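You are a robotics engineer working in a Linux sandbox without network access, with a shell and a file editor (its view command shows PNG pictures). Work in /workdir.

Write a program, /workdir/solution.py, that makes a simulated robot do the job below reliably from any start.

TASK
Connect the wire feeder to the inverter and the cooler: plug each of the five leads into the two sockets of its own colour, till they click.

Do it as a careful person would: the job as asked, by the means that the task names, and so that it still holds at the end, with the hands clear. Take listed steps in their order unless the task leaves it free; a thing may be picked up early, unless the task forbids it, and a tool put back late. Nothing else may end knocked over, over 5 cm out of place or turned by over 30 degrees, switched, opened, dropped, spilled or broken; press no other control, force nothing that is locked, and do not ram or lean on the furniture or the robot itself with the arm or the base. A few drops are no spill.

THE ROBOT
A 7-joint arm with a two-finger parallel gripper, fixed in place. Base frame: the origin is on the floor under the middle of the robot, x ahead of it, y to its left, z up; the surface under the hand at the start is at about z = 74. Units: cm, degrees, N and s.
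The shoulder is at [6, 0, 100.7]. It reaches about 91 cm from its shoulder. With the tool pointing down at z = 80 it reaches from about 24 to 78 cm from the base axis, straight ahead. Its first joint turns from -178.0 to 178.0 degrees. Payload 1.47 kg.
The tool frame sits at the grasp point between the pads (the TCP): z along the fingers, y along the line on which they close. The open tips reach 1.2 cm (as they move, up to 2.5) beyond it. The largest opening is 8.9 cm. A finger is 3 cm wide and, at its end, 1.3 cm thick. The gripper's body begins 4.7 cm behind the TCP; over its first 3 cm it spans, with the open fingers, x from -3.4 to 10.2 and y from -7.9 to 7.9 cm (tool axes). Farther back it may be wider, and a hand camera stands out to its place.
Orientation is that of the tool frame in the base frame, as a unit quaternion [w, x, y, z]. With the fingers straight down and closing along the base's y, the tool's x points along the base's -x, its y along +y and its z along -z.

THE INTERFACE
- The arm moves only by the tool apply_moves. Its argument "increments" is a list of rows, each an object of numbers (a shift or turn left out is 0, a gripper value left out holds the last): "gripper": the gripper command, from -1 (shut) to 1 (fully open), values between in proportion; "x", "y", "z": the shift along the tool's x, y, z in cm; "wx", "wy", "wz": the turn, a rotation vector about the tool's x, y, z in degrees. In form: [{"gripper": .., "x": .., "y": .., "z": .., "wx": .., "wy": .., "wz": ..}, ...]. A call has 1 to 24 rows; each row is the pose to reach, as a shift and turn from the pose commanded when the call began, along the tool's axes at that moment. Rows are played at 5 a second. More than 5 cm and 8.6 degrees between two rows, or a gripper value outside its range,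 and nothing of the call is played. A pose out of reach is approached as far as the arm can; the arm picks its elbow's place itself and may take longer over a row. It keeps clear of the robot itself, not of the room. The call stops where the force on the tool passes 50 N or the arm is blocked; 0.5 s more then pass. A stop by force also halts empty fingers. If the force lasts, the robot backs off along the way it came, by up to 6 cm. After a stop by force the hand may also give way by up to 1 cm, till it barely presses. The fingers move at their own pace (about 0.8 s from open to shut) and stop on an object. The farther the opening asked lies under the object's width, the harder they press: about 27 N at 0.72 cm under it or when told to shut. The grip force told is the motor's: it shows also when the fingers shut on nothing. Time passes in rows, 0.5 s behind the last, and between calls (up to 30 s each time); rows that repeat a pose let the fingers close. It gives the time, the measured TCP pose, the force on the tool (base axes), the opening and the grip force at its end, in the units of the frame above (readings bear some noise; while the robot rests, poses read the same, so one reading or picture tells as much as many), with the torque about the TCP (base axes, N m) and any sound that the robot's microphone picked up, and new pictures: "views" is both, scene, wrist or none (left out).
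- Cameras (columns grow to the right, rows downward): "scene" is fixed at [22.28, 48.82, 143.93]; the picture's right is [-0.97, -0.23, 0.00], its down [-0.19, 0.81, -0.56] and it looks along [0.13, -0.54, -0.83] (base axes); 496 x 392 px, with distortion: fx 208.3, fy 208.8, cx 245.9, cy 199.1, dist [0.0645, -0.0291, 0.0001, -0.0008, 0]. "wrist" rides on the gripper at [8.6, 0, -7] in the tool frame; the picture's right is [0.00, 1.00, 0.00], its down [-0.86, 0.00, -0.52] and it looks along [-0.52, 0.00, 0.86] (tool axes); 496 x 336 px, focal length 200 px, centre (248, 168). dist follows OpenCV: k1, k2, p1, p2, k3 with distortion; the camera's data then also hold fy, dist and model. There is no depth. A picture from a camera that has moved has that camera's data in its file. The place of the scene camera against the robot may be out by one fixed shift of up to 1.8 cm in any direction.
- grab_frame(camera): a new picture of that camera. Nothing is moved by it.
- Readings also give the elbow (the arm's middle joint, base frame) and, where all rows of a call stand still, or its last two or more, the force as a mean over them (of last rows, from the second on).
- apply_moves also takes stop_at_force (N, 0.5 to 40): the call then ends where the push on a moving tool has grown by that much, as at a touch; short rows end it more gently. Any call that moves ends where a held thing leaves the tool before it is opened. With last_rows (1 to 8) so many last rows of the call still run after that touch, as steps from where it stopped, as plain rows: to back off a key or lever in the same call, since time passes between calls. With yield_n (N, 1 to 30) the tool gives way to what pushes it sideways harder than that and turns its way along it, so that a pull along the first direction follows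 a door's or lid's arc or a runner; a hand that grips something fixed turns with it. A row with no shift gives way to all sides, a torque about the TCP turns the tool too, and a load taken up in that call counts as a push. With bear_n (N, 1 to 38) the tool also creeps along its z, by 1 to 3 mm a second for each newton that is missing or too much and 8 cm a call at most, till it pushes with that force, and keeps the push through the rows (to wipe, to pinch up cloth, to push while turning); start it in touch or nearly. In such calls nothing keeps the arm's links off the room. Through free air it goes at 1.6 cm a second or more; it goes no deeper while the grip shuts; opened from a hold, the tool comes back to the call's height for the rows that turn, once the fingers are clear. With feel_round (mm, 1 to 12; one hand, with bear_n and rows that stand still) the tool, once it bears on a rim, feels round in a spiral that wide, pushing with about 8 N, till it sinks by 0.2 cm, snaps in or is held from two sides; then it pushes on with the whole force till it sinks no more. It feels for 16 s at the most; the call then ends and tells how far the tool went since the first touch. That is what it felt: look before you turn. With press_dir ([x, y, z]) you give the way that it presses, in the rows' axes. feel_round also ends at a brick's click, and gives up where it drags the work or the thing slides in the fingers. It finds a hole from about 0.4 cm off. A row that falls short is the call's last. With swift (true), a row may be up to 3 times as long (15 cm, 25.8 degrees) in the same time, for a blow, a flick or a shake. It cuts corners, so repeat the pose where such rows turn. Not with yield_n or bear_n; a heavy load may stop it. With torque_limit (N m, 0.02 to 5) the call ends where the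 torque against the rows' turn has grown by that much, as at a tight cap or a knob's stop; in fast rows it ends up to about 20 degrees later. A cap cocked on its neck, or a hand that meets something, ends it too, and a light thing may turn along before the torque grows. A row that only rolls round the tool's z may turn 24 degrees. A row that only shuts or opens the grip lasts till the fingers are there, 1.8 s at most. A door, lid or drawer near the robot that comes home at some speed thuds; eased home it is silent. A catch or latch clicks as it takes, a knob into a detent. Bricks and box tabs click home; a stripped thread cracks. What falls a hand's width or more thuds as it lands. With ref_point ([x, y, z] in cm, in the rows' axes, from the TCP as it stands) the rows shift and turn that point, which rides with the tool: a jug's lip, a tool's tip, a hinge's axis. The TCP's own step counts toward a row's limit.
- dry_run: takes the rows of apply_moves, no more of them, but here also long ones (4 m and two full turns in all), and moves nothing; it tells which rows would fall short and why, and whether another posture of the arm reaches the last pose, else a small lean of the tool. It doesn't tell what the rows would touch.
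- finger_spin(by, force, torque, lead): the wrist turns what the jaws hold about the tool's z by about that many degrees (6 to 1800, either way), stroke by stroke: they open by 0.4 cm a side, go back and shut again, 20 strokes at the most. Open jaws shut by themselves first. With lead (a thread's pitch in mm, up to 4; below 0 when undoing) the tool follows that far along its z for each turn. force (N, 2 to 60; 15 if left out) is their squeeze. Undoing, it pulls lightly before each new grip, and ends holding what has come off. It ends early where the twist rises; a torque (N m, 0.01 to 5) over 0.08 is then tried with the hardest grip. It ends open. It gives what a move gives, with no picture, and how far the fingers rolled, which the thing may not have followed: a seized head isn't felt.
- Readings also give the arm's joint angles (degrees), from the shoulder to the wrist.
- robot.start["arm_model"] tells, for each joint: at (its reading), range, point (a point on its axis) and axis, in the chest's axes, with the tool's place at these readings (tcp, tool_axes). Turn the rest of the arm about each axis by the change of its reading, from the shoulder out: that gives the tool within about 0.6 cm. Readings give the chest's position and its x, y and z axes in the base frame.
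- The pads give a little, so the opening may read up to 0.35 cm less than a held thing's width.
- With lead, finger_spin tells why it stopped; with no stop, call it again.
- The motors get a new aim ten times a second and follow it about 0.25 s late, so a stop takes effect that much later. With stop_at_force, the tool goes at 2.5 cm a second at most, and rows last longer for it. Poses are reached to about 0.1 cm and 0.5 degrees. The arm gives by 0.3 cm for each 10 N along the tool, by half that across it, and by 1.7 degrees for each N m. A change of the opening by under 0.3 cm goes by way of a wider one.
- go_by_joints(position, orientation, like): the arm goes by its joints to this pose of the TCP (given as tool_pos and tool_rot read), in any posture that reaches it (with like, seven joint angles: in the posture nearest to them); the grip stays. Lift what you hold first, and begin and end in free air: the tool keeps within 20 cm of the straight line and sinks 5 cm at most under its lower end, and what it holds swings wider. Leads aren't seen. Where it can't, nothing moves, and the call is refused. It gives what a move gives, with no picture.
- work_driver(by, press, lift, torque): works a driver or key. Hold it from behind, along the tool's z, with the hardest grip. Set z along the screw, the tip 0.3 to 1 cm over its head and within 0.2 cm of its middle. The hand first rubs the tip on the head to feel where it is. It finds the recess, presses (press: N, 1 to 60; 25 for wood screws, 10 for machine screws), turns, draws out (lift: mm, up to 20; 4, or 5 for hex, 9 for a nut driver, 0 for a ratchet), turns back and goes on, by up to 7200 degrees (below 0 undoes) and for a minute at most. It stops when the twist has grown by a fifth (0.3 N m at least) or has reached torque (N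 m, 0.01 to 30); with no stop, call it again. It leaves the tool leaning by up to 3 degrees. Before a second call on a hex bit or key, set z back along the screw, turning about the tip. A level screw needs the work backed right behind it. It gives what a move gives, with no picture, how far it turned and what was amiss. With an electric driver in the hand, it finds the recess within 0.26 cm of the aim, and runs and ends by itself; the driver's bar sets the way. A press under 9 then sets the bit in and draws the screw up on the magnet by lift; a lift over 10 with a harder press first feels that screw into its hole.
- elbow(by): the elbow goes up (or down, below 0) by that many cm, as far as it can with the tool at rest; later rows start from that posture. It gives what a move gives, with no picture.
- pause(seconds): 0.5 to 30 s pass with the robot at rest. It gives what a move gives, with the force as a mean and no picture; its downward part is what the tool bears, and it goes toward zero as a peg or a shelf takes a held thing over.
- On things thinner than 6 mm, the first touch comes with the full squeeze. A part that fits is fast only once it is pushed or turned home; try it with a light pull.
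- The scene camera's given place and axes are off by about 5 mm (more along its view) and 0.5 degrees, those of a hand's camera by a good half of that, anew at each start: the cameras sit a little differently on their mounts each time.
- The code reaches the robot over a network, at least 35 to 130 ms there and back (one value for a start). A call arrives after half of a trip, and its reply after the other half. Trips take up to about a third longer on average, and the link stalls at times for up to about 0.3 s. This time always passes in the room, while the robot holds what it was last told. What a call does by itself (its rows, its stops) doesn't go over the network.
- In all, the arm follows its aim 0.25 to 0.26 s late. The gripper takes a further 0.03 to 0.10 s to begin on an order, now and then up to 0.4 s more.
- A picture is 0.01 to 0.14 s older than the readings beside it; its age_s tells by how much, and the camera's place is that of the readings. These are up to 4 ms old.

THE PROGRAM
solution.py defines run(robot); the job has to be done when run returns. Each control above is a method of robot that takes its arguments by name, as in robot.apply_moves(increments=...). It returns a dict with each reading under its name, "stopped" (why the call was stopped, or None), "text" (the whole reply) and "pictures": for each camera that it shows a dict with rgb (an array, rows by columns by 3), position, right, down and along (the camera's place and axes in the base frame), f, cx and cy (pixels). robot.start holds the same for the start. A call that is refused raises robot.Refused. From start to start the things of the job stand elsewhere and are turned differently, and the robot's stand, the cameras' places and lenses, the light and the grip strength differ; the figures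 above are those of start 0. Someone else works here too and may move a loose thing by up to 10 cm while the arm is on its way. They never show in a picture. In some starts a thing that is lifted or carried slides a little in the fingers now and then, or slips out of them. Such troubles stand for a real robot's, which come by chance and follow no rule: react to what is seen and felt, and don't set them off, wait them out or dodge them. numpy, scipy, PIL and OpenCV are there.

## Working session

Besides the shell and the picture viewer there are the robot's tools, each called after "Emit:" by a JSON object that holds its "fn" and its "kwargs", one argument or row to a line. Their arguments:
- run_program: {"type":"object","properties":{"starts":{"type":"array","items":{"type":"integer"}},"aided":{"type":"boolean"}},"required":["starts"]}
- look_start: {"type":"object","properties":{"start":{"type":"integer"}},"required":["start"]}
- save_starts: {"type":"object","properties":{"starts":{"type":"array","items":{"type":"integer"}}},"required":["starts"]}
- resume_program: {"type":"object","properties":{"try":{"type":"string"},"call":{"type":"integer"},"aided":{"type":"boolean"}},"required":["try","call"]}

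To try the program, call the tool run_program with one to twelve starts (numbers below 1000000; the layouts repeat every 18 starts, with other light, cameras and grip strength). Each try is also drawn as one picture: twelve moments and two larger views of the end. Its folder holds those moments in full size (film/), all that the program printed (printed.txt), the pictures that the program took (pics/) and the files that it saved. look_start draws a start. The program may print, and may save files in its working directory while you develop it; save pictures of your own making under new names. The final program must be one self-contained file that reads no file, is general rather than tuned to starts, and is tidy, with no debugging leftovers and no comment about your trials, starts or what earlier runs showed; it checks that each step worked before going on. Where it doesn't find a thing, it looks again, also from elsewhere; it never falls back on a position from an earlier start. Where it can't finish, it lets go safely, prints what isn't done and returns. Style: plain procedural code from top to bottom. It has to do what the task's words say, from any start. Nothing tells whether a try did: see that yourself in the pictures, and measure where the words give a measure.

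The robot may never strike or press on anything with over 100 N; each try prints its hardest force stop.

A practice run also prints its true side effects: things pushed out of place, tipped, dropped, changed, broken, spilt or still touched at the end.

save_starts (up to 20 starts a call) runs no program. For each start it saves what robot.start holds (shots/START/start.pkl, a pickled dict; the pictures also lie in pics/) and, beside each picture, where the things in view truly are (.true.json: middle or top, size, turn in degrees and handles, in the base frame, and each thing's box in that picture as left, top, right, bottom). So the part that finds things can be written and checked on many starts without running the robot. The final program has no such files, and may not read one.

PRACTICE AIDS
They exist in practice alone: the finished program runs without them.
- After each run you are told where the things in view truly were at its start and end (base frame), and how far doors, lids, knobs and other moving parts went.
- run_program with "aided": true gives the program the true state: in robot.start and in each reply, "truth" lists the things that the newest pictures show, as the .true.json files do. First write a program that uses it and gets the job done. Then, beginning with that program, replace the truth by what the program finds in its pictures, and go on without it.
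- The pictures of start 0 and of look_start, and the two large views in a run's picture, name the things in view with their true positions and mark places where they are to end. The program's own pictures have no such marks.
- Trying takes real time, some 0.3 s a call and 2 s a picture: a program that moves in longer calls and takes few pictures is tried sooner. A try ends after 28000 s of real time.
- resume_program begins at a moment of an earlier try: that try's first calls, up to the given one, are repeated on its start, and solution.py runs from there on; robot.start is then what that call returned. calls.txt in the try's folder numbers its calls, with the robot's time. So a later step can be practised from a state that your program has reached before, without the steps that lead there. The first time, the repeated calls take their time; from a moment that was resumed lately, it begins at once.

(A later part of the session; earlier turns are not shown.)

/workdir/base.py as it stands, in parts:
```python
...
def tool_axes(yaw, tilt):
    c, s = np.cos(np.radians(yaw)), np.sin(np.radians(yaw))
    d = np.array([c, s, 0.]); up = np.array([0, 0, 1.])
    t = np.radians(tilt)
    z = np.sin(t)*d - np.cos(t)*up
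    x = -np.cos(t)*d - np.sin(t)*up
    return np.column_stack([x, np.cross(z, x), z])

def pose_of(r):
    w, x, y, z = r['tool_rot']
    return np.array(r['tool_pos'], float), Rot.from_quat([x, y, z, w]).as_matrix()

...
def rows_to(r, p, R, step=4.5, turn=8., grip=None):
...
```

```bash
cd /workdir; ls runs/003_start4 runs/003_start4/pics; cat runs/003_start4/calls.txt | cut -c1-200; grep -v -e chest -e torque -e grasp_f -e wrist_f -e grip_w runs/003_start4/printed.txt | cut -c1-400 | head -70
```

```text
runs/003_start4:
calls.txt
film
film.png
log.pkl
pics
printed.txt
solution.py

runs/003_start4/pics:
000_scene.json
000_scene.png
000_wrist.json
000_wrist.png
002_wrist.json
002_wrist.png
004_wrist.json
004_wrist.png
006_scene.json
006_scene.png
006_wrist.json
006_wrist.png
008_scene.json
008_scene.png
008_wrist.json
008_wrist.png
010_scene.json
010_scene.png
010_wrist.json
010_wrist.png
012_wrist.json
012_wrist.png
014_wrist.json
014_wrist.png
016_wrist.json
016_wrist.png
1 0.1 s dry_run
2 1.8 s apply_moves
3 1.9 s dry_run
4 3.2 s apply_moves
5 3.3 s dry_run
6 4.3 s apply_moves
7 4.5 s dry_run
8 6.9 s apply_moves
9 7.1 s dry_run
10 10.2 s apply_moves
11 10.4 s dry_run
12 11.6 s apply_moves
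13 11.8 s dry_run
14 14.2 s apply_moves
15 14.3 s dry_run
16 17.2 s apply_moves
DRY every row is in reach
clock: 1.8
tool_pos: [39.89, -24.86, 99.9]
tool_rot: [0.131, 0.0, 0.991, 0.0]
joint angles: [-32.7, -19.3, -7.2, 134.7, 9.0, 53.2, 135.6]
elbow: [1.76, 1.89, 130.17]
joints allow a turn about the tool's z of: [40.0, -360.0]
DRY every row is in reach
clock: 3.2
tool_pos: [41.97, -25.08, 87.95]
tool_rot: [0.131, -0.001, 0.991, 0.0]
joint angles: [-30.1, -5.4, -7.3, 142.5, 15.9, 31.9, 129.7]
elbow: [7.58, -1.57, 130.5]
joints allow a turn about the tool's z of: [40.0, -310.0]
DRY every row is in reach
clock: 4.3
tool_pos: [48.03, -26.17, 82.06]
tool_rot: [0.13, 0.0, 0.992, 0.0]
joint angles: [-27.8, 11.9, -5.2, 133.2, 22.8, 24.0, 127.2]
elbow: [15.6, -5.74, 128.32]
joints allow a turn about the tool's z of: [50.0, -360.0]
DRY every row is in reach
clock: 6.9
tool_pos: [48.35, -4.02, 82.27]
tool_rot: [0.131, 0.0, 0.991, -0.001]
joint angles: [-8.6, -0.3, 3.3, 150.5, 5.2, 15.0, 169.9]
elbow: [11.05, -0.39, 130.16]
joints allow a turn about the tool's z of: [0.0, -340.0]
DRY every row is in reach
clock: 10.2
tool_pos: [47.72, 5.93, 81.9]
tool_rot: [0.131, 0.0, 0.991, -0.002]
joint angles: [-79.2, -24.2, 94.5, 147.3, 52.6, 24.4, 151.5]
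elbow: [8.83, 13.04, 127.27]
joints allow a turn about the tool's z of: [30.0, -360.0]
DRY every row is in reach
clock: 11.6
tool_pos: [43.98, 0.04, 85.0]
tool_rot: [-0.002, 0.0, 1.0, 0.003]
joint angles: [-78.7, -27.5, 78.0, 142.8, 36.8, 50.0, 152.0]
elbow: [8.51, 13.33, 127.26]
joints allow a turn about the tool's z of: [40.0, -350.0]
DRY every row is in reach
clock: 14.2
tool_pos: [44.07, -19.92, 85.05]
tool_rot: [-0.001, 0.001, 1.0, 0.0]
joint angles: [-127.7, -16.1, 99.2, 134.1, 22.5, 45.6, 135.7]
elbow: [15.49, 3.9, 128.73]
joints allow a turn about the tool's z of: [60.0, -320.0]
DRY would fall short: row 7 (row 7: joint 1 at its end (1 is at the shoulder); short by 2.9 cm and 1.0 degrees; another posture of the arm reaches the last pose)
clock: 17.2
tool_pos: [45.82, -45.13, 84.67]
tool_rot: [0.118, 0.001, 0.993, 0.002]
joint angles: [-175.5, -75.2, 90.2, 97.7, 89.0, 88.7, 86.9]
elbow: [34.99, -2.61, 108.17]
out of reach, approached as far as the arm can: row 7 (row 7: joint 1 at its end (1 is at the shoulder); short by 2.7 cm and 1.0 degrees)
joints allow a turn about the tool's z of: [80.0, -260.0]
[{'name': 'yellow control lead', 'centre': [33.2, 9.5, 74.5], 'corners': [[40.1, 4.2, 74.9], [41.8, 7.0, 74.9], [28.1, 14.5, 74.3], [26.2, 11.0, 74.3]], 'top_z': 74.9}, {'name': 'yellow plug', 'centre': [44.2, 5.4, 74.9], 'size': [1.8, 1.8, 6.1], 'yaw': -123.0, 'tilt': 90, 'foot_top_z': [74.0, 75.8]}, {'name': 'yellow plug', 'centre': [42.8, 3.1, 74.9], 'size': [1.8, 1.8, 6.1], 'yaw': -111.0, 'til
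```

View /workdir/runs/003_start4/film.png

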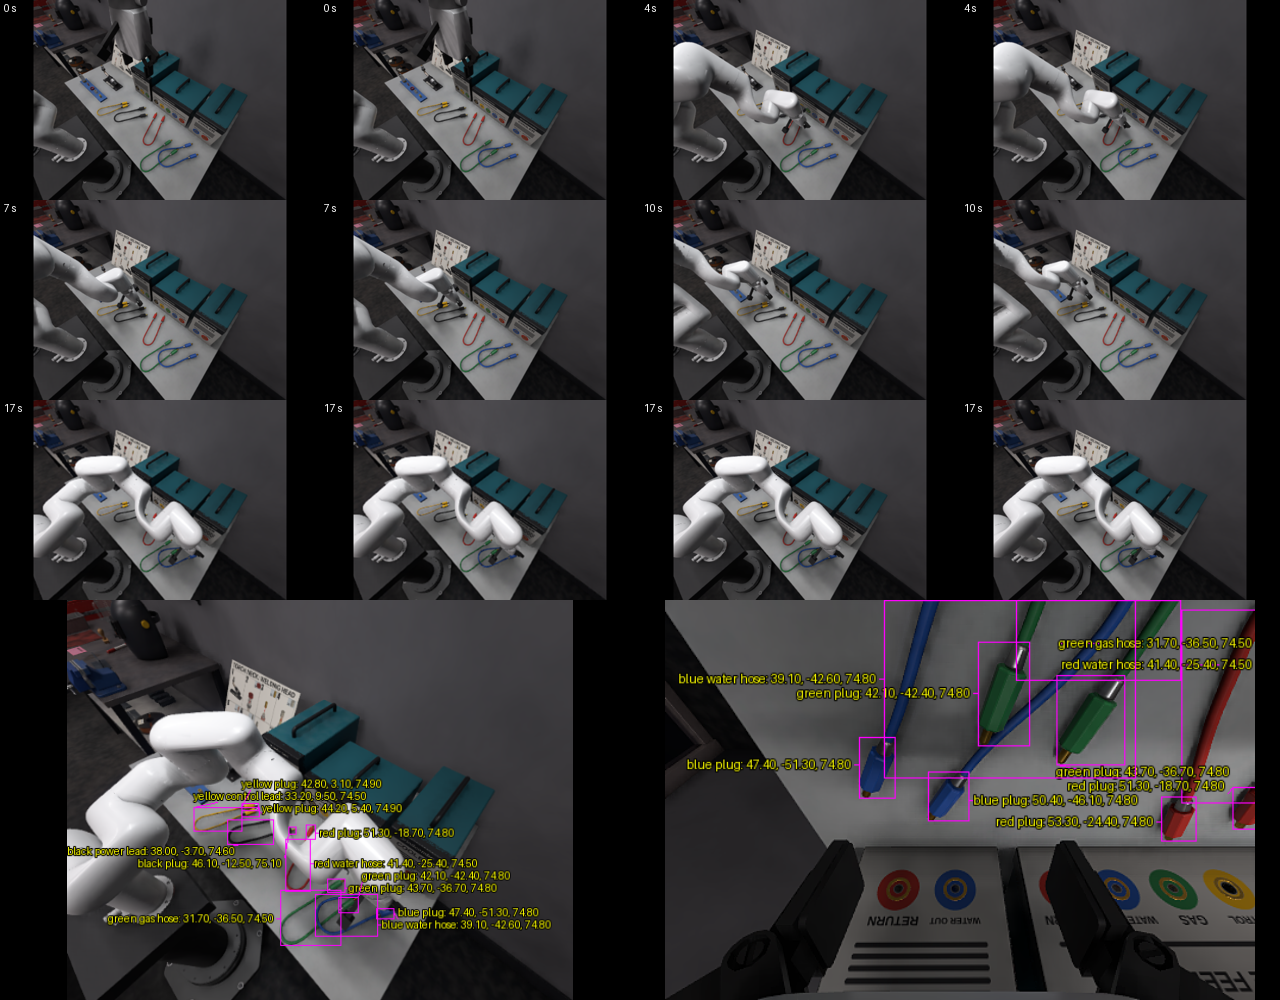

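```bash
cd /workdir; cat > mont.py <<'EOF'
import sys,cv2,numpy as np
# usage: mont.py out cols scale rot files...
out,cols,scale,rot=sys.argv[1],int(sys.argv[2]),float(sys.argv[3]),int(sys.argv[4])
ims=[]
for f in sys.argv[5:]:
    im=cv2.imread(f)
    if rot: im=im[::-1,::-1]
    im=cv2.resize(im,None,fx=scale,fy=scale,interpolation=cv2.INTER_CUBIC if scale>=1 else cv2.INTER_AREA)
    cv2.putText(im,f.split('/')[-1][:14],(3,12),0,0.45,(255,255,255),1)
    ims.append(im)
H=max(i.shape[0] for i in ims);W=max(i.shape[1] for i in ims)
ims=[cv2.copyMakeBorder(i,0,H-i.shape[0],0,W-i.shape[1],0) for i in ims]
while len(ims)%cols: ims.append(ims[0]*0)
cv2.imwrite(out,np.vstack([np.hstack(ims[r:r+cols]) for r in range(0,len(ims),cols)]))
EOF
python3 mont.py tmp/m.png 2 1.6 1 runs/003_start4/pics/0{02,04,06,08,10,12}_wrist.png
```

```text
(no output)
```

View /workdir/tmp/m.png

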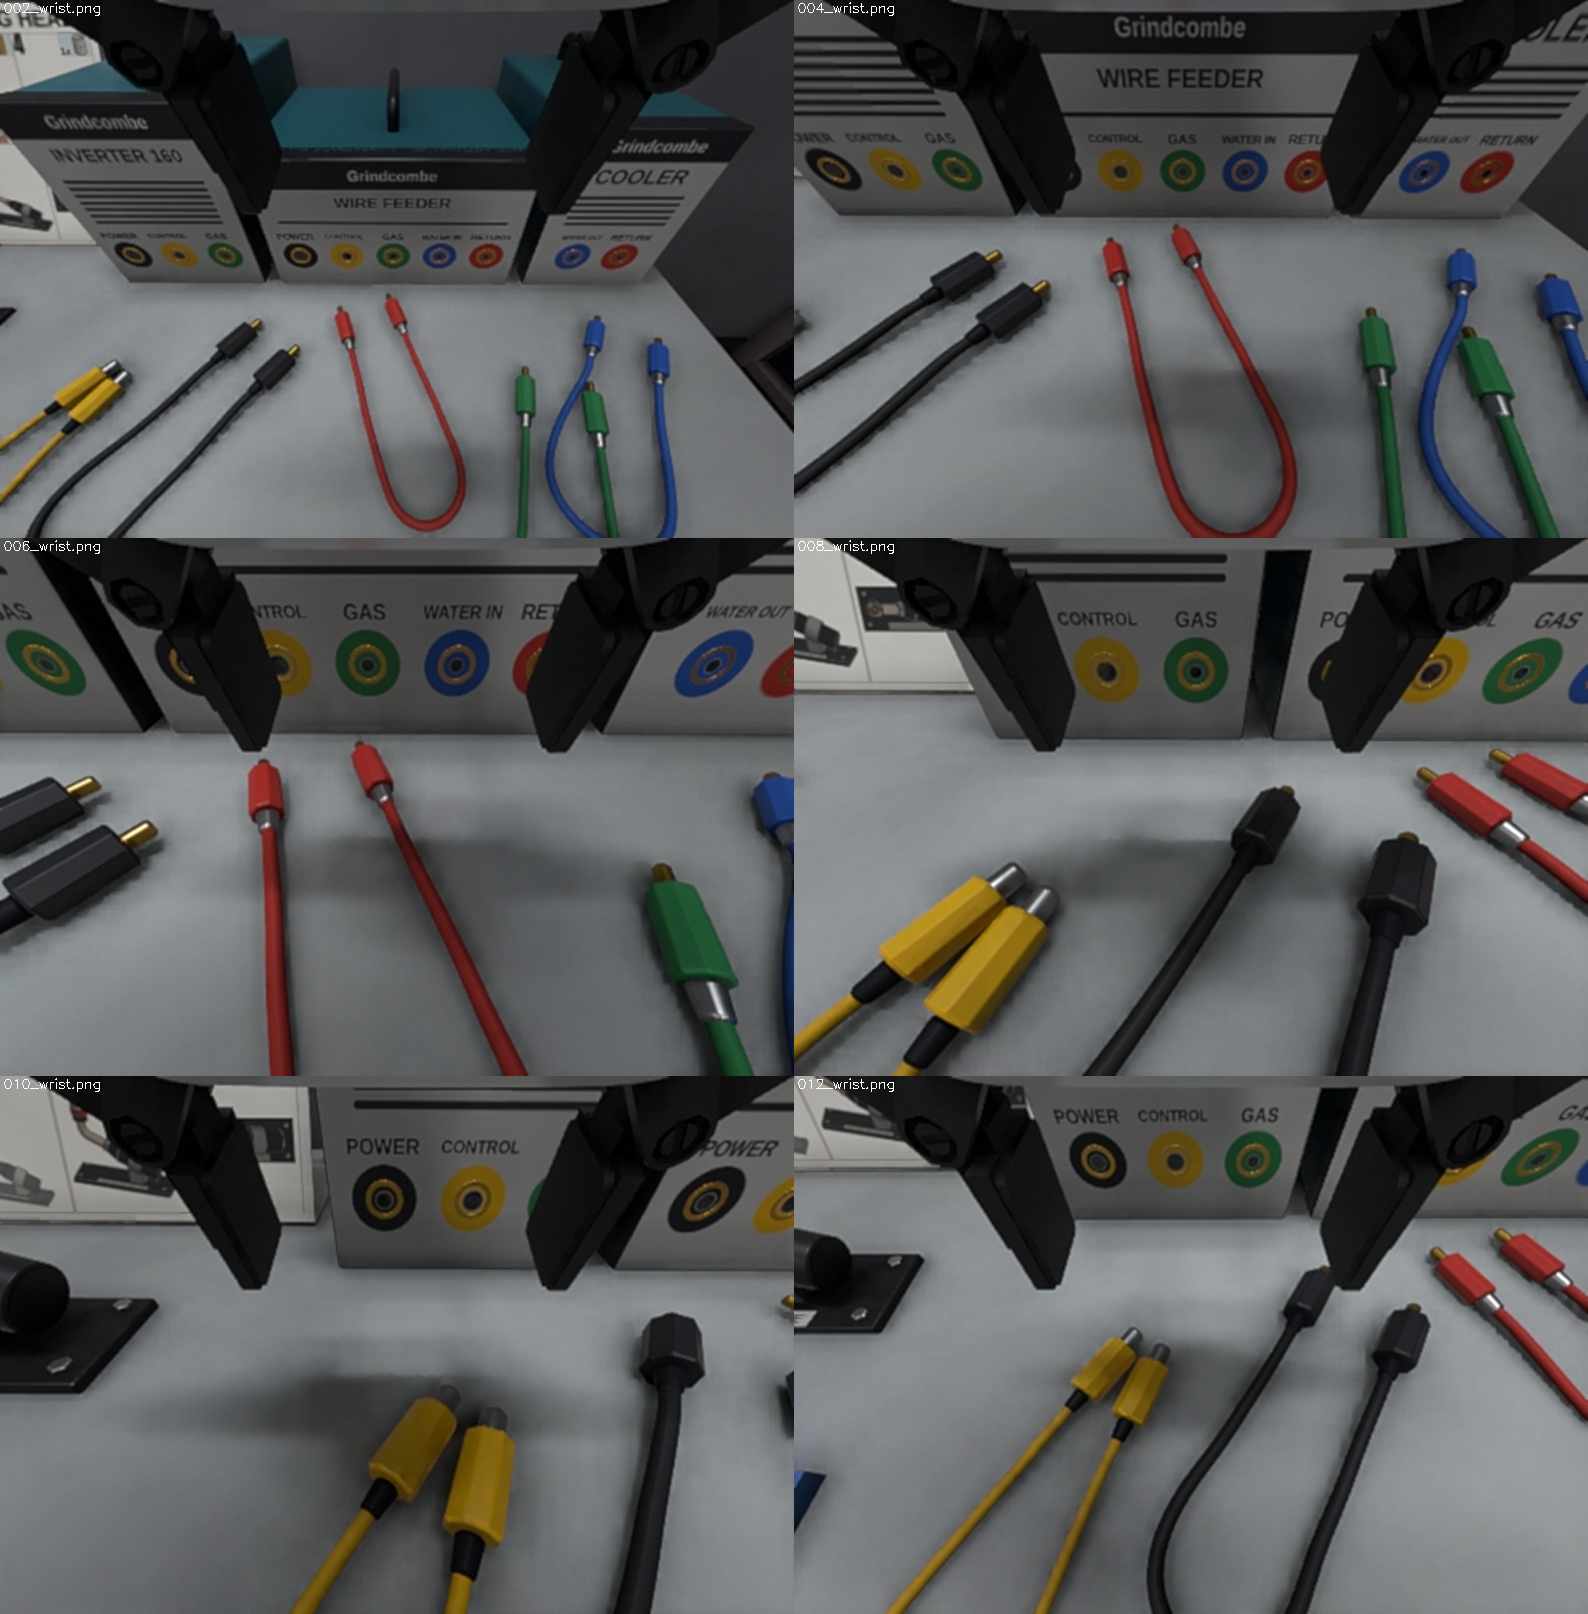

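```bash
cd /workdir; cat > t1.py <<'EOF'
from base import *
np.set_printoptions(precision=3,suppress=True,linewidth=200)
for i in range(0,18,2):
    d=pickle.load(open(f'shots/{i}/start.pkl','rb'));c=d['pictures']['wrist']
    p,R=pose_of(d)
    print(i,R.T@(c['position']-p),R.T@c['right'],R.T@c['along'],c['f'],c['cx'],c['cy'],c['rgb'].shape,[k for k in c if k in('dist','fy')])
log=pickle.load(open('runs/003_start4/log.pkl','rb'))
for d in log:
    c=d['pictures']['wrist']
    p,R=pose_of(d)
    print(R.T@(c['position']-p),R.T@c['right'],R.T@c['along'],c['f'],c['age_s'])
def ray(c,uv):
    v=c['along']+((uv[0]-c['cx'])*c['right']+(uv[1]-c['cy'])*c['down'])/c['f']; return v/np.linalg.norm(v)
def tri(obs):
    A=np.zeros((3,3));b=np.zeros(3)
    for c,uv in obs:
        v=ray(c,uv);M=np.eye(3)-np.outer(v,v);A+=M;b+=M@c['position']
    return np.linalg.solve(A,b)
C=[d['pictures']['wrist'] for d in log]
def uv(x,y): return (495-((x%794)+.5)/1.6+.5, 335-((y%538)+.5)/1.6+.5)
print('Gfeed',tri([(C[0],uv(393,256)),(C[1],uv(1183,172)),(C[2],uv(367,665)),(C[3],uv(1521,671))]))
print('Ginv',tri([(C[0],uv(226,255)),(C[1],uv(957,172)),(C[2],uv(45,665)),(C[3],uv(1195,671)),(C[5],uv(1253,1161))]))
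print('Kinv',tri([(C[0],uv(133,255)),(C[1],uv(833,171)),(C[4],uv(383,1199)),(C[5],uv(1097,1161))]))
print('Bcool',tri([(C[0],uv(571,256)),(C[1],uv(1424,173)),(C[2],uv(712,666))]))
print('Bfeed',tri([(C[0],uv(439,256)),(C[1],uv(1245,172)),(C[2],uv(456,665))]))
EOF
python3 t1.py
```

```text
0 [ 8.69 -0.02 -6.98] [0.001 1.    0.   ] [-0.518  0.     0.855] 200.2 248.0 168.0 (336, 496, 3) []
2 [ 8.586  0.017 -6.977] [0.    1.    0.001] [-0.516 -0.001  0.856] 200.2 248.0 168.0 (336, 496, 3) []
4 [ 8.61 -0.08 -6.97] [-0.     1.    -0.001] [-0.517  0.001  0.856] 200.2 248.0 168.0 (336, 496, 3) []
6 [ 8.67  0.   -6.95] [ 0.002  1.    -0.002] [-0.517  0.003  0.856] 200.2 248.0 168.0 (336, 496, 3) []
8 [ 8.65  -0.064 -6.98 ] [-0.     1.    -0.002] [-0.517  0.001  0.856] 200.2 248.0 168.0 (336, 496, 3) []
10 [ 8.59 -0.07 -6.98] [ 0.     1.    -0.001] [-0.517  0.001  0.856] 200.2 248.0 168.0 (336, 496, 3) []
12 [ 8.6    0.087 -6.98 ] [-0.001  1.     0.   ] [-0.518 -0.001  0.856] 200.2 248.0 168.0 (336, 496, 3) []
14 [ 8.57 -0.02 -6.99] [0. 1. 0.] [-0.516 -0.     0.857] 200.2 248.0 168.0 (336, 496, 3) []
16 [ 8.61 -0.07 -6.98] [-0.001  1.     0.001] [-0.518 -0.001  0.856] 200.2 248.0 168.0 (336, 496, 3) []
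[ 8.608 -0.04  -6.956] [ 0.001  1.    -0.002] [-0.516  0.002  0.856] 200.2 0.04
[ 8.599 -0.031 -6.953] [-0.     1.    -0.001] [-0.516  0.001  0.857] 200.2 0.033
[ 8.592 -0.03  -6.938] [ 0.     1.    -0.001] [-0.518  0.001  0.856] 200.2 0.051
[ 8.608 -0.062 -6.997] [ 0.     1.    -0.002] [-0.516  0.002  0.857] 200.2 0.042
[ 8.606 -0.043 -6.965] [-0.001  1.    -0.002] [-0.517  0.001  0.856] 200.2 0.022
[ 8.588 -0.098 -6.966] [ 0.001  1.    -0.003] [-0.517  0.003  0.856] 200.2 0.022
[ 8.574 -0.057 -6.933] [ 0.001  1.    -0.001] [-0.518  0.001  0.856] 200.2 0.046
[ 8.589 -0.045 -6.957] [ 0.  1. -0.] [-0.519  0.     0.855] 200.2 0.028
Gfeed [ 58.134 -24.477  79.034]
Ginv [58.291 -4.47  78.999]
Kinv [58.41   6.66  78.965]
Bcool [ 58.123 -45.709  78.95 ]
Bfeed [ 58.063 -29.943  79.046]
```

```bash
cd /workdir; cat > t2.py <<'EOF'
from base import *
log=pickle.load(open('runs/003_start4/log.pkl','rb'))
C=[d['pictures']['wrist'] for d in log]
def proj(c,P):
    d=P-c['position']; z=d@c['along']
    return np.stack([c['cx']+c['f']*(d@c['right'])/z, c['cy']+c['f']*(d@c['down'])/z],-1)
def patch(c,ctr,yaw,S=40):
    a=np.array([np.cos(np.radians(yaw+90)),np.sin(np.radians(yaw+90)),0]);b=np.array([a[1],-a[0],0])
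    u,v=np.meshgrid(np.arange(-4.5,4.5,1/S),np.arange(-2,2,1/S))
    P=np.array(ctr)+u[...,None]*a+v[...,None]*b
    m=proj(c,P).astype(np.float32)
    im=cv2.remap(c['rgb'],m[...,0],m[...,1],cv2.INTER_CUBIC)[...,::-1].copy()
    im=np.clip(im*1.5,0,255).astype(np.uint8)
    for k in range(-4,5): cv2.line(im,(int((k+4.5)*S),0),(int((k+4.5)*S),20 if k else 35),(255,255,255))
    for k in range(-4,5): cv2.line(im,(int((k+4.5)*S),140),(int((k+4.5)*S),160),(255,255,255))
    return im
rows=[]
for ctr,yaw,views in [([44.2,5.4,74.9],-123,[3,4,5,6]),([46.1,-12.5,75.1],-123,[2,3,5,6]),([51.3,-18.7,74.8],-71,[2,3,5,6]),([43.7,-36.7,74.8],-105,[1,2,6,7]),([50.4,-46.1,74.8],-120,[1,2,6,7])]:
    rows.append(np.hstack([patch(C[k],ctr,yaw) for k in views]))
cv2.imwrite('tmp/m.png',np.vstack(rows))
EOF
python3 t2.py
```

```text
(no output)
```

View /workdir/tmp/m.png

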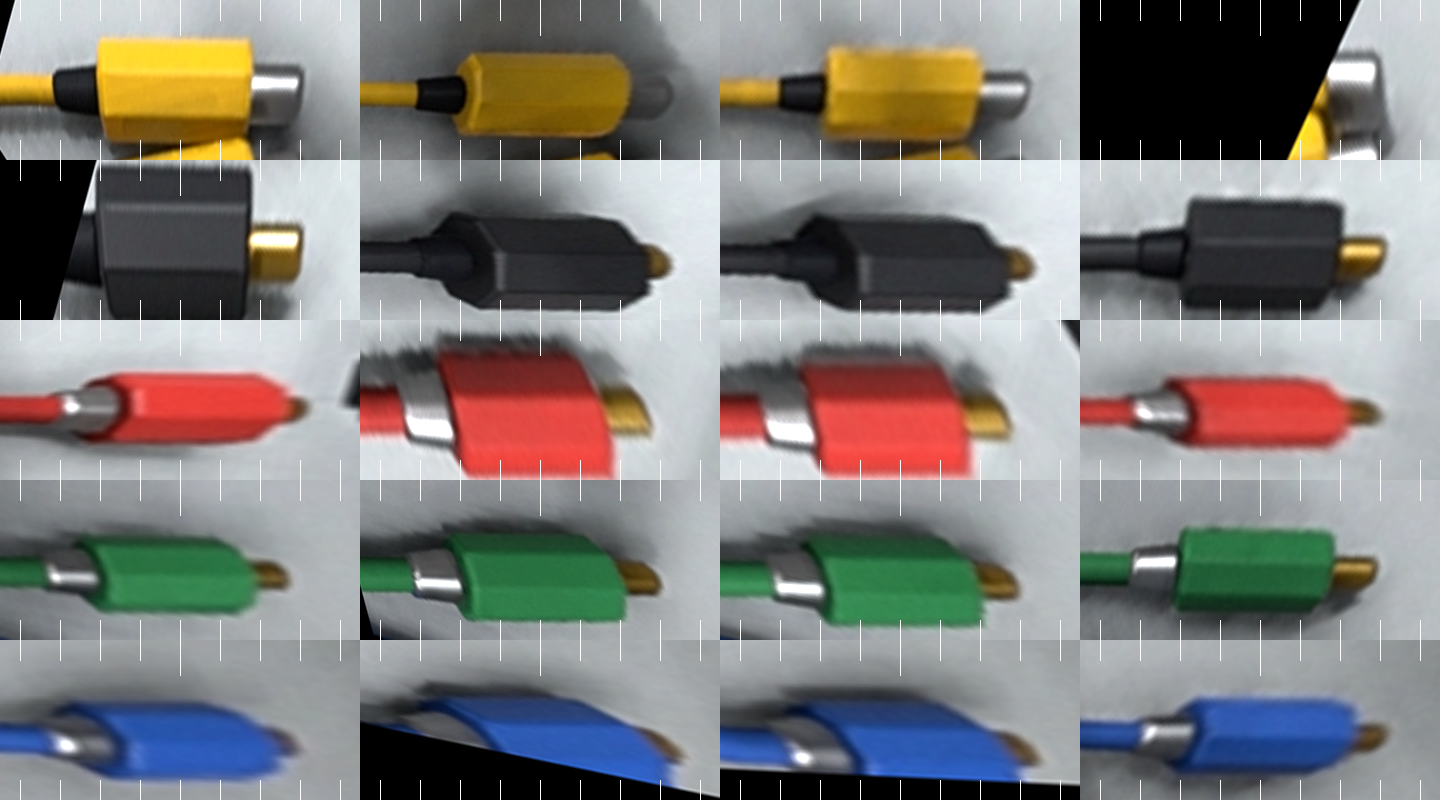

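```bash
cd /workdir; cat > ex2.py <<'EOF'
np.set_printoptions(precision=2,suppress=True,linewidth=200)
LOG=[]
def show(tag,r):
    extra={k:v for k,v in r.items() if k not in ('stopped','text','clock','tool_pos','tool_rot','wrist_force','torque','grip_width','grasp_force','joint angles','elbow','chest position','chest axes','truth','pictures',"joints allow a turn about the tool's z of")}
    print(tag,r['clock'],r['tool_pos'],'F',r['wrist_force'],'w',r['grip_width'],r['grasp_force'],r['joint angles'],r['stopped'],extra)
    LOG.append((tag,r)); pickle.dump(LOG, open('log.pkl','wb'))
    return r
def go(robot, r, tag, p, R, grip=None, step=4.5, **kw):
    rows = rows_to(r, p, R, grip=grip, step=step)
    return show(tag,robot.apply_moves(increments=rows, **kw))
def g(w): return 2*w/8.9-1
def plug(r,name,near):
    c=[t for t in r['truth'] if t['name']==name]
    t=min(c,key=lambda t:np.linalg.norm(np.array(t['centre'][:2])-near[:2])); print(t)
    return np.array(t['centre']),t['yaw']+90
def run(robot):
    r = robot.start
    for w,tilt in [(8.9,0),(5,0),(3.5,0),(2,0),(0.5,0),(3.5,15),(2,15),(2,25)]:
        R=tool_axes(0,tilt)
        r=go(robot,r,'above',(50,-31.5,78.5),R,grip=g(w))
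        r=go(robot,r,'above',(50,-31.5,78),R,grip=g(w),views='wrist')
        r=go(robot,r,f'touch {w} {tilt}',(50,-31.5,74.5),R,step=0.2,stop_at_force=3)
        r=show('p',robot.pause(seconds=0.5))
        r=go(robot,r,'up',(50,-31.5,79),R)
    r=go(robot,r,'look',(44,-20,86),tool_axes(0,15),views='wrist',grip=g(3.5))
    c,yaw=plug(r,'red plug',np.array([51.3,-18.7]))
    R=tool_axes(yaw,15); a=np.array([np.cos(np.radians(yaw)),np.sin(np.radians(yaw)),0])
    gp=c-0.45*a
    tcp=gp-R[:,2]*2.0
    r=go(robot,r,'pre',tcp+[0,0,3],R,views='wrist')
    r=go(robot,r,'down',tcp,R,step=0.5,stop_at_force=4,views='wrist')
    r=show('shut',robot.apply_moves(increments=[{'gripper':-1}],views='wrist'))
    r=go(robot,r,'lift',tcp+[0,0,6],R,views='both')
    R=tool_axes(0,15); a=np.array([1.,0,0]); S=np.array([58.1,-35.45,79.0])
    def at(gap): return S-a*(gap+1.2+2.25)-R[:,2]*2.0
    r=go(robot,r,'front',at(3)+[0,0,2],R,views='both')
    r=go(robot,r,'front',at(0.6),R,views='both')
    r=go(robot,r,'push',at(-1.8),R,step=0.15,stop_at_force=25,views='both')
    print(r['text'])
    r=show('p',robot.pause(seconds=0.5))
    r=show('open',robot.apply_moves(increments=[{'gripper':g(3.5)}],views='both'))
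    r=go(robot,r,'up',at(0)+[0,0,5],R,views='both')
    r=go(robot,r,'look',(40,-30,95),tool_axes(0,0),views='both',grip=1)
EOF
cat base.py ex2.py > solution.py
```

```text
(no output)
```

Emit:
{"fn": "run_program", "kwargs": {
  "starts": [4],
  "aided": true
}}

```text
start 4: the program ran to its end; ended at 76 s after 52 calls; force stops 0; side effects: none; picture: runs/004_start4/film.png
truly, at the start (base frame, cm): yellow control lead middle [33.2, 9.5, 74.5]; yellow plug middle [44.2, 5.4, 74.9], turned -123.0 degrees; yellow plug middle [42.8, 3.1, 74.9], turned -111.0 degrees; black power lead middle [38.0, -3.7, 74.6]; black plug middle [49.4, -7.5, 75.1], turned -122.0 degrees; black plug middle [46.1, -12.5, 75.1], turned -123.0 degrees; red water hose middle [41.4, -25.4, 74.5]; red plug middle [51.3, -18.7, 74.8], turned -71.0 degrees; red plug middle [53.3, -24.4, 74.8], turned -71.0 degrees; green gas hose middle [31.7, -36.5, 74.5]; green plug middle [43.7, -36.7, 74.8], turned -105.0 degrees; green plug middle [42.1, -42.4, 74.8], turned -105.0 degrees; blue water hose middle [39.1, -42.6, 74.8]; blue plug middle [50.4, -46.1, 74.8], turned -120.0 degrees; blue plug middle [47.4, -51.3, 74.8], turned -120.0 degrees
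truly, at the end (base frame, cm): yellow control lead middle [33.2, 9.5, 74.5]; yellow plug middle [44.2, 5.4, 74.9], turned -123.0 degrees; yellow plug middle [42.8, 3.1, 74.9], turned -111.0 degrees; black power lead middle [38.0, -3.7, 74.6]; black plug middle [49.4, -7.5, 75.1], turned -122.0 degrees; black plug middle [46.1, -12.5, 75.1], turned -123.0 degrees; red water hose middle [43.7, -33.6, 74.8]; red plug middle [55.0, -34.9, 76.7], turned -108.0 degrees; red plug middle [54.8, -33.9, 74.8], turned -78.0 degrees; green gas hose middle [31.5, -37.2, 74.5]; green plug middle [43.3, -38.1, 74.8], turned -108.0 degrees; green plug middle [42.1, -42.5, 74.8], turned -104.0 degrees; blue water hose middle [39.1, -42.7, 74.8]; blue plug middle [50.4, -46.1, 74.8], turned -120.0 degrees; blue plug middle [47.4, -51.3, 74.8], turned -119.0 degrees
47 0.0 [-37.2, 14.3, 12.1, 134.1, 20.8, 23.0, 116.6] None {}
down 61.1 [50.34, -19.01, 76.76] F [-0.3, -0.3, 0.3] w 3.47 0.0 [-36.8, 18.8, 12.1, 134.6, 21.6, 17.5, 115.3] stopped in row 7: the force on the tool changed by as much as was asked; the commanded pose now lies on the row's line, as far along as the tool got {'stopped in row 7': "the force on the tool changed by as much as was asked; the commanded pose now lies on the row's line, as far along as the tool got"}
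shut 62.4 [50.35, -19.03, 76.8] F [-0.3, 0.2, 3.2] w 1.66 27.7 [-36.7, 18.8, 12.1, 134.6, 21.6, 17.6, 115.3] None {'mean force': [-0.46, -0.09, 2.4]}
lift 63.6 [50.25, -18.93, 82.59] F [-0.5, -0.6, -0.5] w 1.66 27.6 [-36.0, 9.6, 10.6, 134.9, 20.7, 26.0, 117.5] None {}
front 65.1 [50.99, -35.43, 82.98] F [1.0, 0.6, 0.5] w 1.69 28.0 [-40.1, 22.9, -0.2, 114.3, 18.2, 32.7, 125.5] None {}
front 66.1 [53.63, -35.46, 80.92] F [-0.2, 0.6, -0.5] w 1.69 27.4 [-40.6, 28.4, 2.1, 109.9, 16.3, 31.2, 127.9] None {}
push 70.2 [54.54, -35.66, 80.63] F [-0.6, 0.6, 0.1] w 1.69 28.1 [-38.9, 30.4, 0.8, 106.8, 15.5, 32.9, 129.8] stopped in row 16: the force on the tool changed by as much as was asked; the commanded pose now lies on the row's line, as far along as the tool got {'stopped in row 16': "the force on the tool changed by as much as was asked; the commanded pose now lies on the row's line, as far along as the tool got"}
clock: 70.2
tool_pos: [54.54, -35.66, 80.63]
tool_rot: [0.121, 0.003, 0.993, 0.003]
wrist_force: [-0.6, 0.6, 0.1]
torque: [0.03, -0.01, -0.02]
grip_width: 1.69
grasp_force: 28.1
joint angles: [-38.9, 30.4, 0.8, 106.8, 15.5, 32.9, 129.8]
elbow: [21.34, -12.08, 123.43]
joints allow a turn about the tool's z of: [70.0, -350.0]
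chest position: [-0.0, 0.0, 100.7]
chest axes: [[1.0, 0.0, 0.0], [0.0, 1.0, 0.0], [0.0, 0.0, 1.0]]
stopped in row 16: the force on the tool changed by as much as was asked; the commanded pose now lies on the row's line, as far along as the tool got
p 71.4 [54.54, -35.68, 80.65] F [-1.0, 0.1, -1.8] w 1.69 28.0 [-38.9, 30.4, 0.8, 106.8, 15.5, 32.9, 129.8] None {'mean force': [-0.47, 0.38, -0.83]}
open 72.7 [54.58, -35.7, 80.67] F [-0.3, 1.0, 0.0] w 3.49 0.1 [-38.9, 30.4, 0.8, 106.7, 15.4, 33.0, 129.8] None {'mean force': [-0.19, -0.02, 0.03]}
up 73.9 [54.07, -35.43, 85.89] F [-0.1, -0.3, 0.2] w 3.49 0.0 [-38.6, 23.7, 0.0, 107.9, 15.3, 37.5, 129.8] None {}
look 75.4 [39.95, -30.1, 95.08] F [-0.3, 0.1, 0.1] w 8.89 0.0 [-35.6, -2.3, -6.0, 122.5, -0.1, 59.4, 138.5] None {}
```

```bash
cd /workdir; grep -A1 -e ^touch runs/004_start4/printed.txt | cut -c1-110; ls runs/004_start4/pics/*wrist.png | tail -11 | tr '\n' ' '; python3 mont.py tmp/m.png 3 1.05 1 $(ls runs/004_start4/pics/*wrist.png | tail -11)
```

```text
touch 8.9 0 7.2 [50.12, -31.43, 75.93] F [0.1, 0.5, 2.4] w 8.87 0.2 [-33.6, 31.2, -2.0, 111.3, 1.9, 37.7, 143.
p 8.3 [50.11, -31.43, 75.94] F [0.7, -0.9, 2.6] w 8.87 0.3 [-33.6, 31.1, -2.0, 111.4, 1.9, 37.7, 143.2] None {
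--
touch 5 0 13.8 [50.02, -31.49, 76.29] F [0.1, 0.2, 0.5] w 5.0 0.0 [-32.9, 30.6, -2.8, 111.6, 2.3, 37.9, 142.5]
p 14.9 [50.03, -31.5, 76.29] F [0.4, -0.7, 0.8] w 5.0 0.1 [-32.9, 30.6, -2.8, 111.6, 2.3, 37.9, 142.5] None {'
--
touch 3.5 0 20.7 [50.05, -31.5, 76.44] F [0.2, 0.8, -0.2] w 3.48 0.0 [-32.2, 30.4, -3.5, 111.5, 2.9, 38.2, 142
p 21.8 [50.06, -31.5, 76.44] F [-0.4, 0.2, -0.2] w 3.48 0.0 [-32.2, 30.4, -3.5, 111.5, 2.9, 38.2, 142.6] None 
--
touch 2 0 27.4 [49.93, -31.47, 76.53] F [0.4, -1.1, 1.1] w 1.98 0.0 [-31.8, 30.3, -4.1, 111.5, 3.4, 38.6, 142.
p 28.5 [49.93, -31.48, 76.53] F [-0.5, 0.3, 0.3] w 1.98 0.0 [-31.8, 30.3, -4.1, 111.5, 3.4, 38.6, 142.2] None 
--
touch 0.5 0 34.3 [50.1, -31.45, 76.48] F [-0.2, 0.7, 0.5] w 0.41 0.0 [-31.1, 30.3, -4.6, 111.7, 3.7, 37.9, 141
p 35.4 [50.1, -31.44, 76.48] F [-0.4, -0.3, 0.1] w 0.41 0.1 [-31.1, 30.3, -4.6, 111.8, 3.7, 37.9, 141.7] None 
--
touch 3.5 15 40.9 [50.04, -31.57, 76.76] F [-1.2, -0.3, 0.9] w 3.48 0.1 [-40.9, 26.1, 4.2, 122.5, 20.6, 20.9, 
p 42.0 [50.04, -31.57, 76.76] F [0.5, -0.8, 0.2] w 3.48 0.1 [-40.9, 26.1, 4.2, 122.5, 20.6, 20.9, 124.1] None 
--
touch 2 15 47.5 [50.0, -31.62, 76.83] F [-0.4, -0.1, 0.3] w 2.0 0.1 [-40.4, 26.0, 3.6, 122.4, 21.1, 21.2, 123.
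p 48.6 [50.01, -31.63, 76.83] F [-0.2, -1.0, -0.5] w 2.0 0.1 [-40.4, 26.0, 3.7, 122.4, 21.1, 21.2, 123.7] None
--
touch 2 25 53.8 [49.97, -31.56, 76.93] F [-0.3, -0.2, -0.1] w 2.0 0.1 [-54.3, 26.1, 18.7, 126.8, 41.7, 11.3, 1
p 54.9 [49.88, -31.48, 76.93] F [-0.7, 0.1, -0.2] w 2.0 0.1 [-54.4, 26.0, 18.9, 127.0, 41.9, 11.2, 101.2] None
runs/004_start4/pics/049_wrist.png runs/004_start4/pics/050_wrist.png runs/004_start4/pics/051_wrist.png runs/004_start4/pics/053_wrist.png runs/004_start4/pics/054_wrist.png runs/004_start4/pics/055_wrist.png runs/004_start4/pics/056_wrist.png runs/004_start4/pics/057_wrist.png runs/004_start4/pics/059_wrist.png runs/004_start4/pics/060_wrist.png runs/004_start4/pics/061_wrist.png 
```

View /workdir/tmp/m.png

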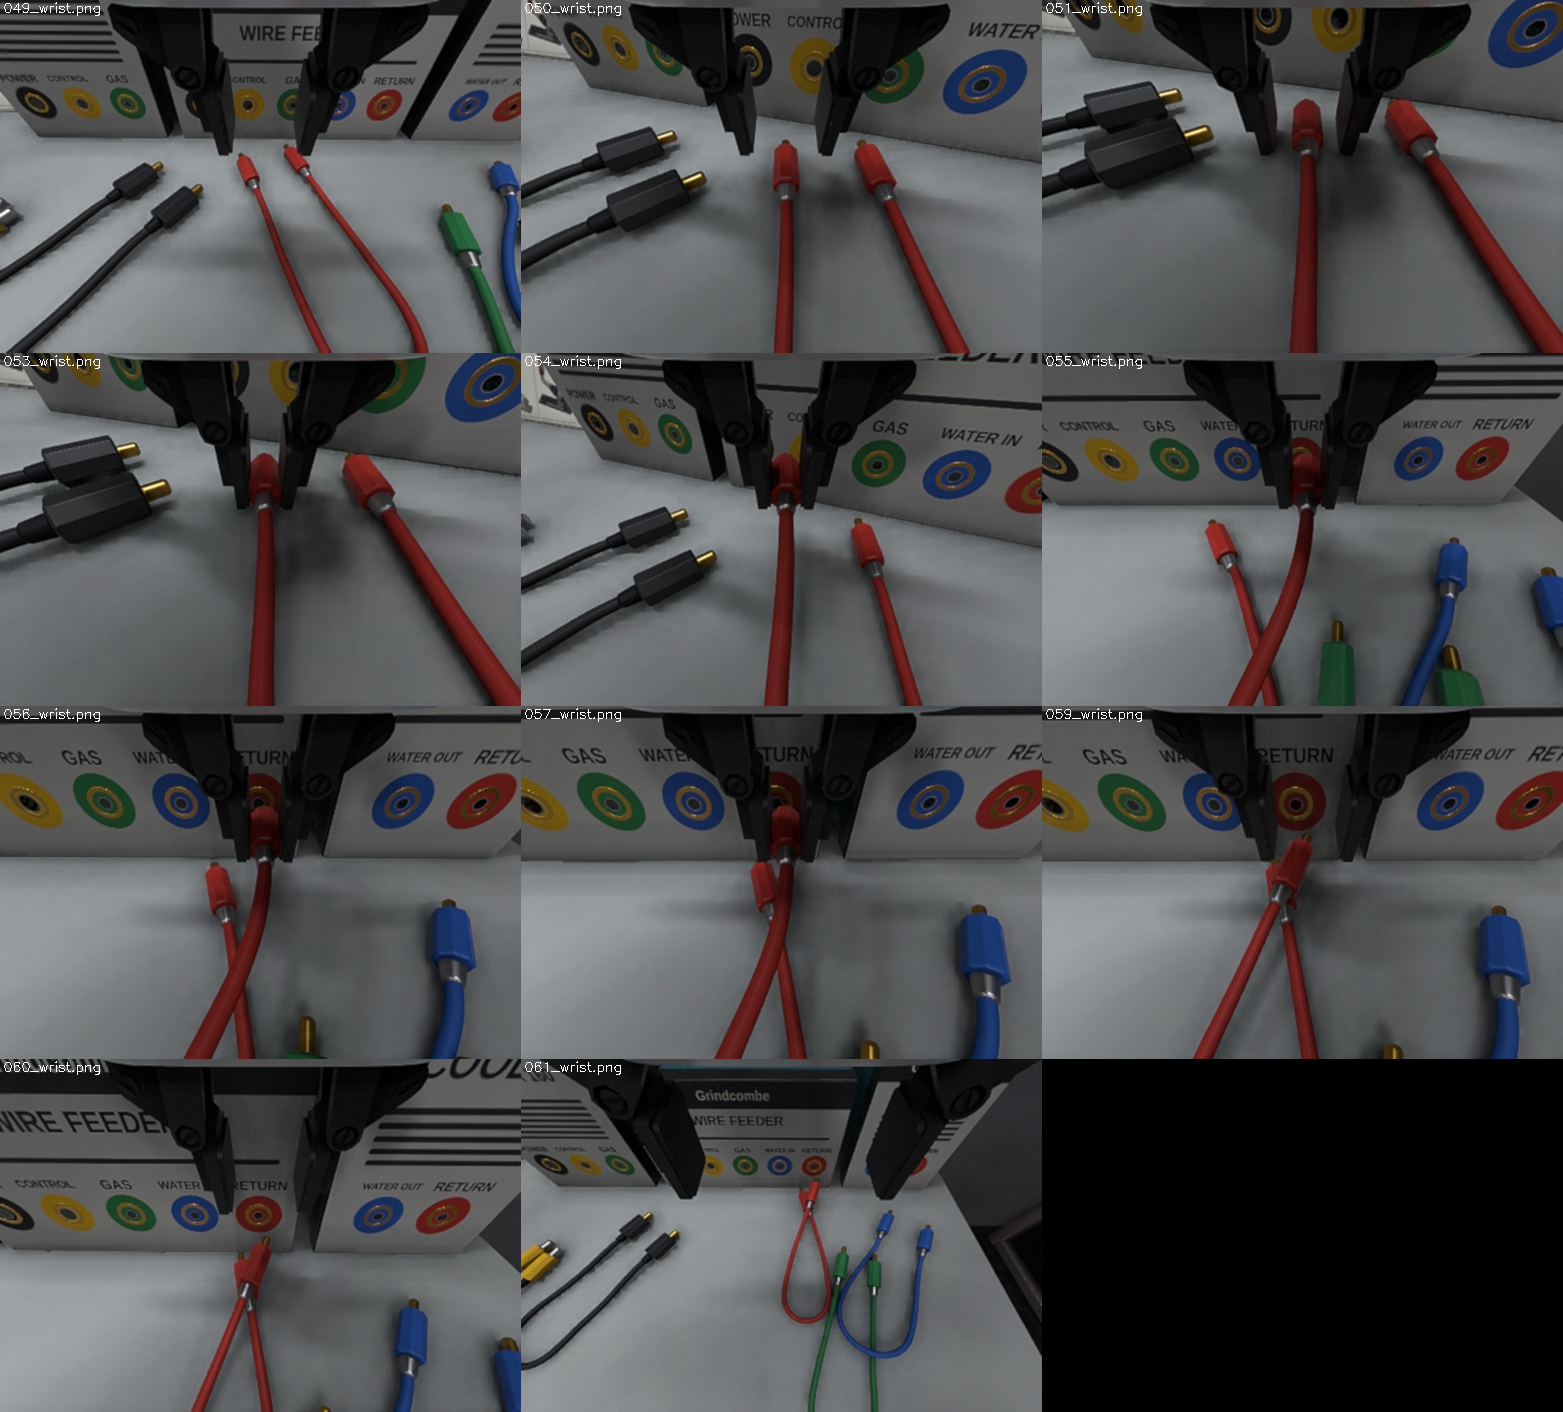

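```bash
cd /workdir; cat > t3.py <<'EOF'
from base import *
from scipy.optimize import least_squares
np.set_printoptions(precision=3,suppress=True,linewidth=200)
L=pickle.load(open('runs/003_start4/log.pkl','rb'))+[r for t,r in pickle.load(open('runs/004_start4/log.pkl','rb')) if r.get('pictures')]
def proj(c,P):
    d=P-c['position']; z=d@c['along']
    return np.stack([c['cx']+c['f']*(d@c['right'])/z, c['cy']+c['f']*(d@c['down'])/z],-1)
def samp(c,P):
    m=proj(c,P).astype(np.float32)
    return cv2.remap(c['rgb'].astype(np.float32),m[...,0],m[...,1],cv2.INTER_LINEAR,borderValue=(np.nan,)*3)
S0=np.array([[58.4,6.66,79],[58.35,1.1,79],[58.3,-4.47,79],[58.1,-13.5,79],[58.1,-19,79],[58.1,-24.5,79],[58.1,-30,79],[58.1,-35.45,79],[58.1,-45.7,79],[58.1,-51.2,79]])
e1=np.array([0,-1.,0]);e2=np.array([0,0,1.])
def disc(c,S):
    if (S-c['position'])@c['along']<3: return
    th=np.arange(72)*np.pi/36; rr=np.linspace(1.4,2.5,23)
    D=np.cos(th)[:,None]*e1+np.sin(th)[:,None]*e2
    S=S.copy()
    for it in range(4):
        I=samp(c,S+D[:,None]*rr[None,:,None])
        ok=np.isfinite(I).all((1,2))
        if ok.sum()<50: return
        a=I[:,:3].mean(1);b=I[:,-3:].mean(1)
        A=np.median(a[ok],0);B=np.median(b[ok],0);k=np.linalg.norm(A-B)
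        if k<25: return
        ok&=(np.linalg.norm(a-A,axis=1)<.3*k)&(np.linalg.norm(b-B,axis=1)<.3*k)
        if ok.sum()<30: return
        al=((I-b[:,None])*(a-b)[:,None]).sum(-1)/((a-b)**2).sum(-1)[:,None]
        r=rr[0]-.025+np.clip(al,-.1,1.1).sum(1)*.05
        M=np.c_[np.cos(th),np.sin(th),np.ones(72)]
        s=np.linalg.lstsq(M[ok],r[ok],rcond=None)[0]
        S+=s[0]*e1+s[1]*e2
    if ok.sum()<55: return
    return S,s[2],np.std(M[ok]@s-r[ok])
obs=[]
for i,d in enumerate(L):
    c=d['pictures']['wrist']
    for j,S in enumerate(S0):
        o=disc(c,S)
        if o and o[2]<0.05: obs.append((i,j,proj(c,o[0]),o[1]))
print(len(obs),np.median([o[3] for o in obs]))
def cam(d,x,mode):
    c=d['pictures']['wrist']
    if mode=='cam':
        M=np.column_stack([c['right'],c['down'],c['along']]);p=c['position']
    else:
        p,R=pose_of(d); a=np.radians(31.1)
        M=R@np.array([[0,1,0],[-np.cos(a),0,-np.sin(a)],[-np.sin(a),0,np.cos(a)]]).T; p=p+R@[8.6,-.05,-6.97]
    p=p+M@x[:3];M=M@Rot.from_rotvec(np.radians(x[3:6])).as_matrix()
    return dict(c,position=p,right=M[:,0],down=M[:,1],along=M[:,2],f=c['f']+x[6])
for mode in ['cam','tool']:
  for ff in [0,1]:
    def res(x):
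        S=x[7:].reshape(-1,3)
        y=x[:7].copy(); y[6]*=ff
        return np.r_[np.concatenate([proj(cam(L[i],y,mode),S[j])-uv for i,j,uv,_ in obs]),x[:6]*.1,x[6]*.01]
    s=least_squares(res,np.r_[np.zeros(7),S0.ravel()],loss='soft_l1',f_scale=.5)
    cov=np.linalg.inv(s.jac.T@s.jac)
    print(mode,'rms',np.std(s.fun[:-7]),s.x[:7],np.sqrt(np.diag(cov))[:7]*np.std(s.fun))
    if ff==0: print(s.x[7:].reshape(-1,3).T)
EOF
python3 t3.py
```

```text
81 1.974655845099025
cam rms 0.2734901566244335 [ 0.237  0.099  0.385 -0.179  0.233 -0.264  0.   ] [ 0.066  0.062  0.05   0.038  0.029  0.024 26.781]
[[ 58.613  58.605  58.636  58.625  58.576  58.599  58.626  58.571  58.594  58.634]
 [  6.957   1.438  -4.073 -13.054 -18.575 -24.067 -29.563 -35.065 -45.278 -50.804]
 [ 78.884  78.885  78.878  78.88   78.89   78.891  78.874  78.908  78.891  78.865]]
cam rms 0.27335550380839274 [ 0.239  0.101  0.389 -0.177  0.233 -0.264 -0.039] [0.067 0.063 0.056 0.04  0.029 0.024 0.251]
tool rms 0.2828870450301625 [ 0.308  0.145  0.322 -0.168  0.319 -0.206  0.   ] [ 0.068  0.066  0.053  0.041  0.032  0.025 27.7  ]
[[ 58.583  58.581  58.6    58.605  58.537  58.569  58.598  58.529  58.579  58.607]
 [  7.034   1.515  -4.    -12.969 -18.511 -23.991 -29.49  -34.994 -45.221 -50.73 ]
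 [ 78.959  78.962  78.955  78.957  78.979  78.968  78.941  78.979  78.944  78.916]]
tool rms 0.28292301136317827 [ 0.309  0.147  0.325 -0.166  0.319 -0.206 -0.026] [0.069 0.068 0.059 0.043 0.032 0.025 0.284]
```

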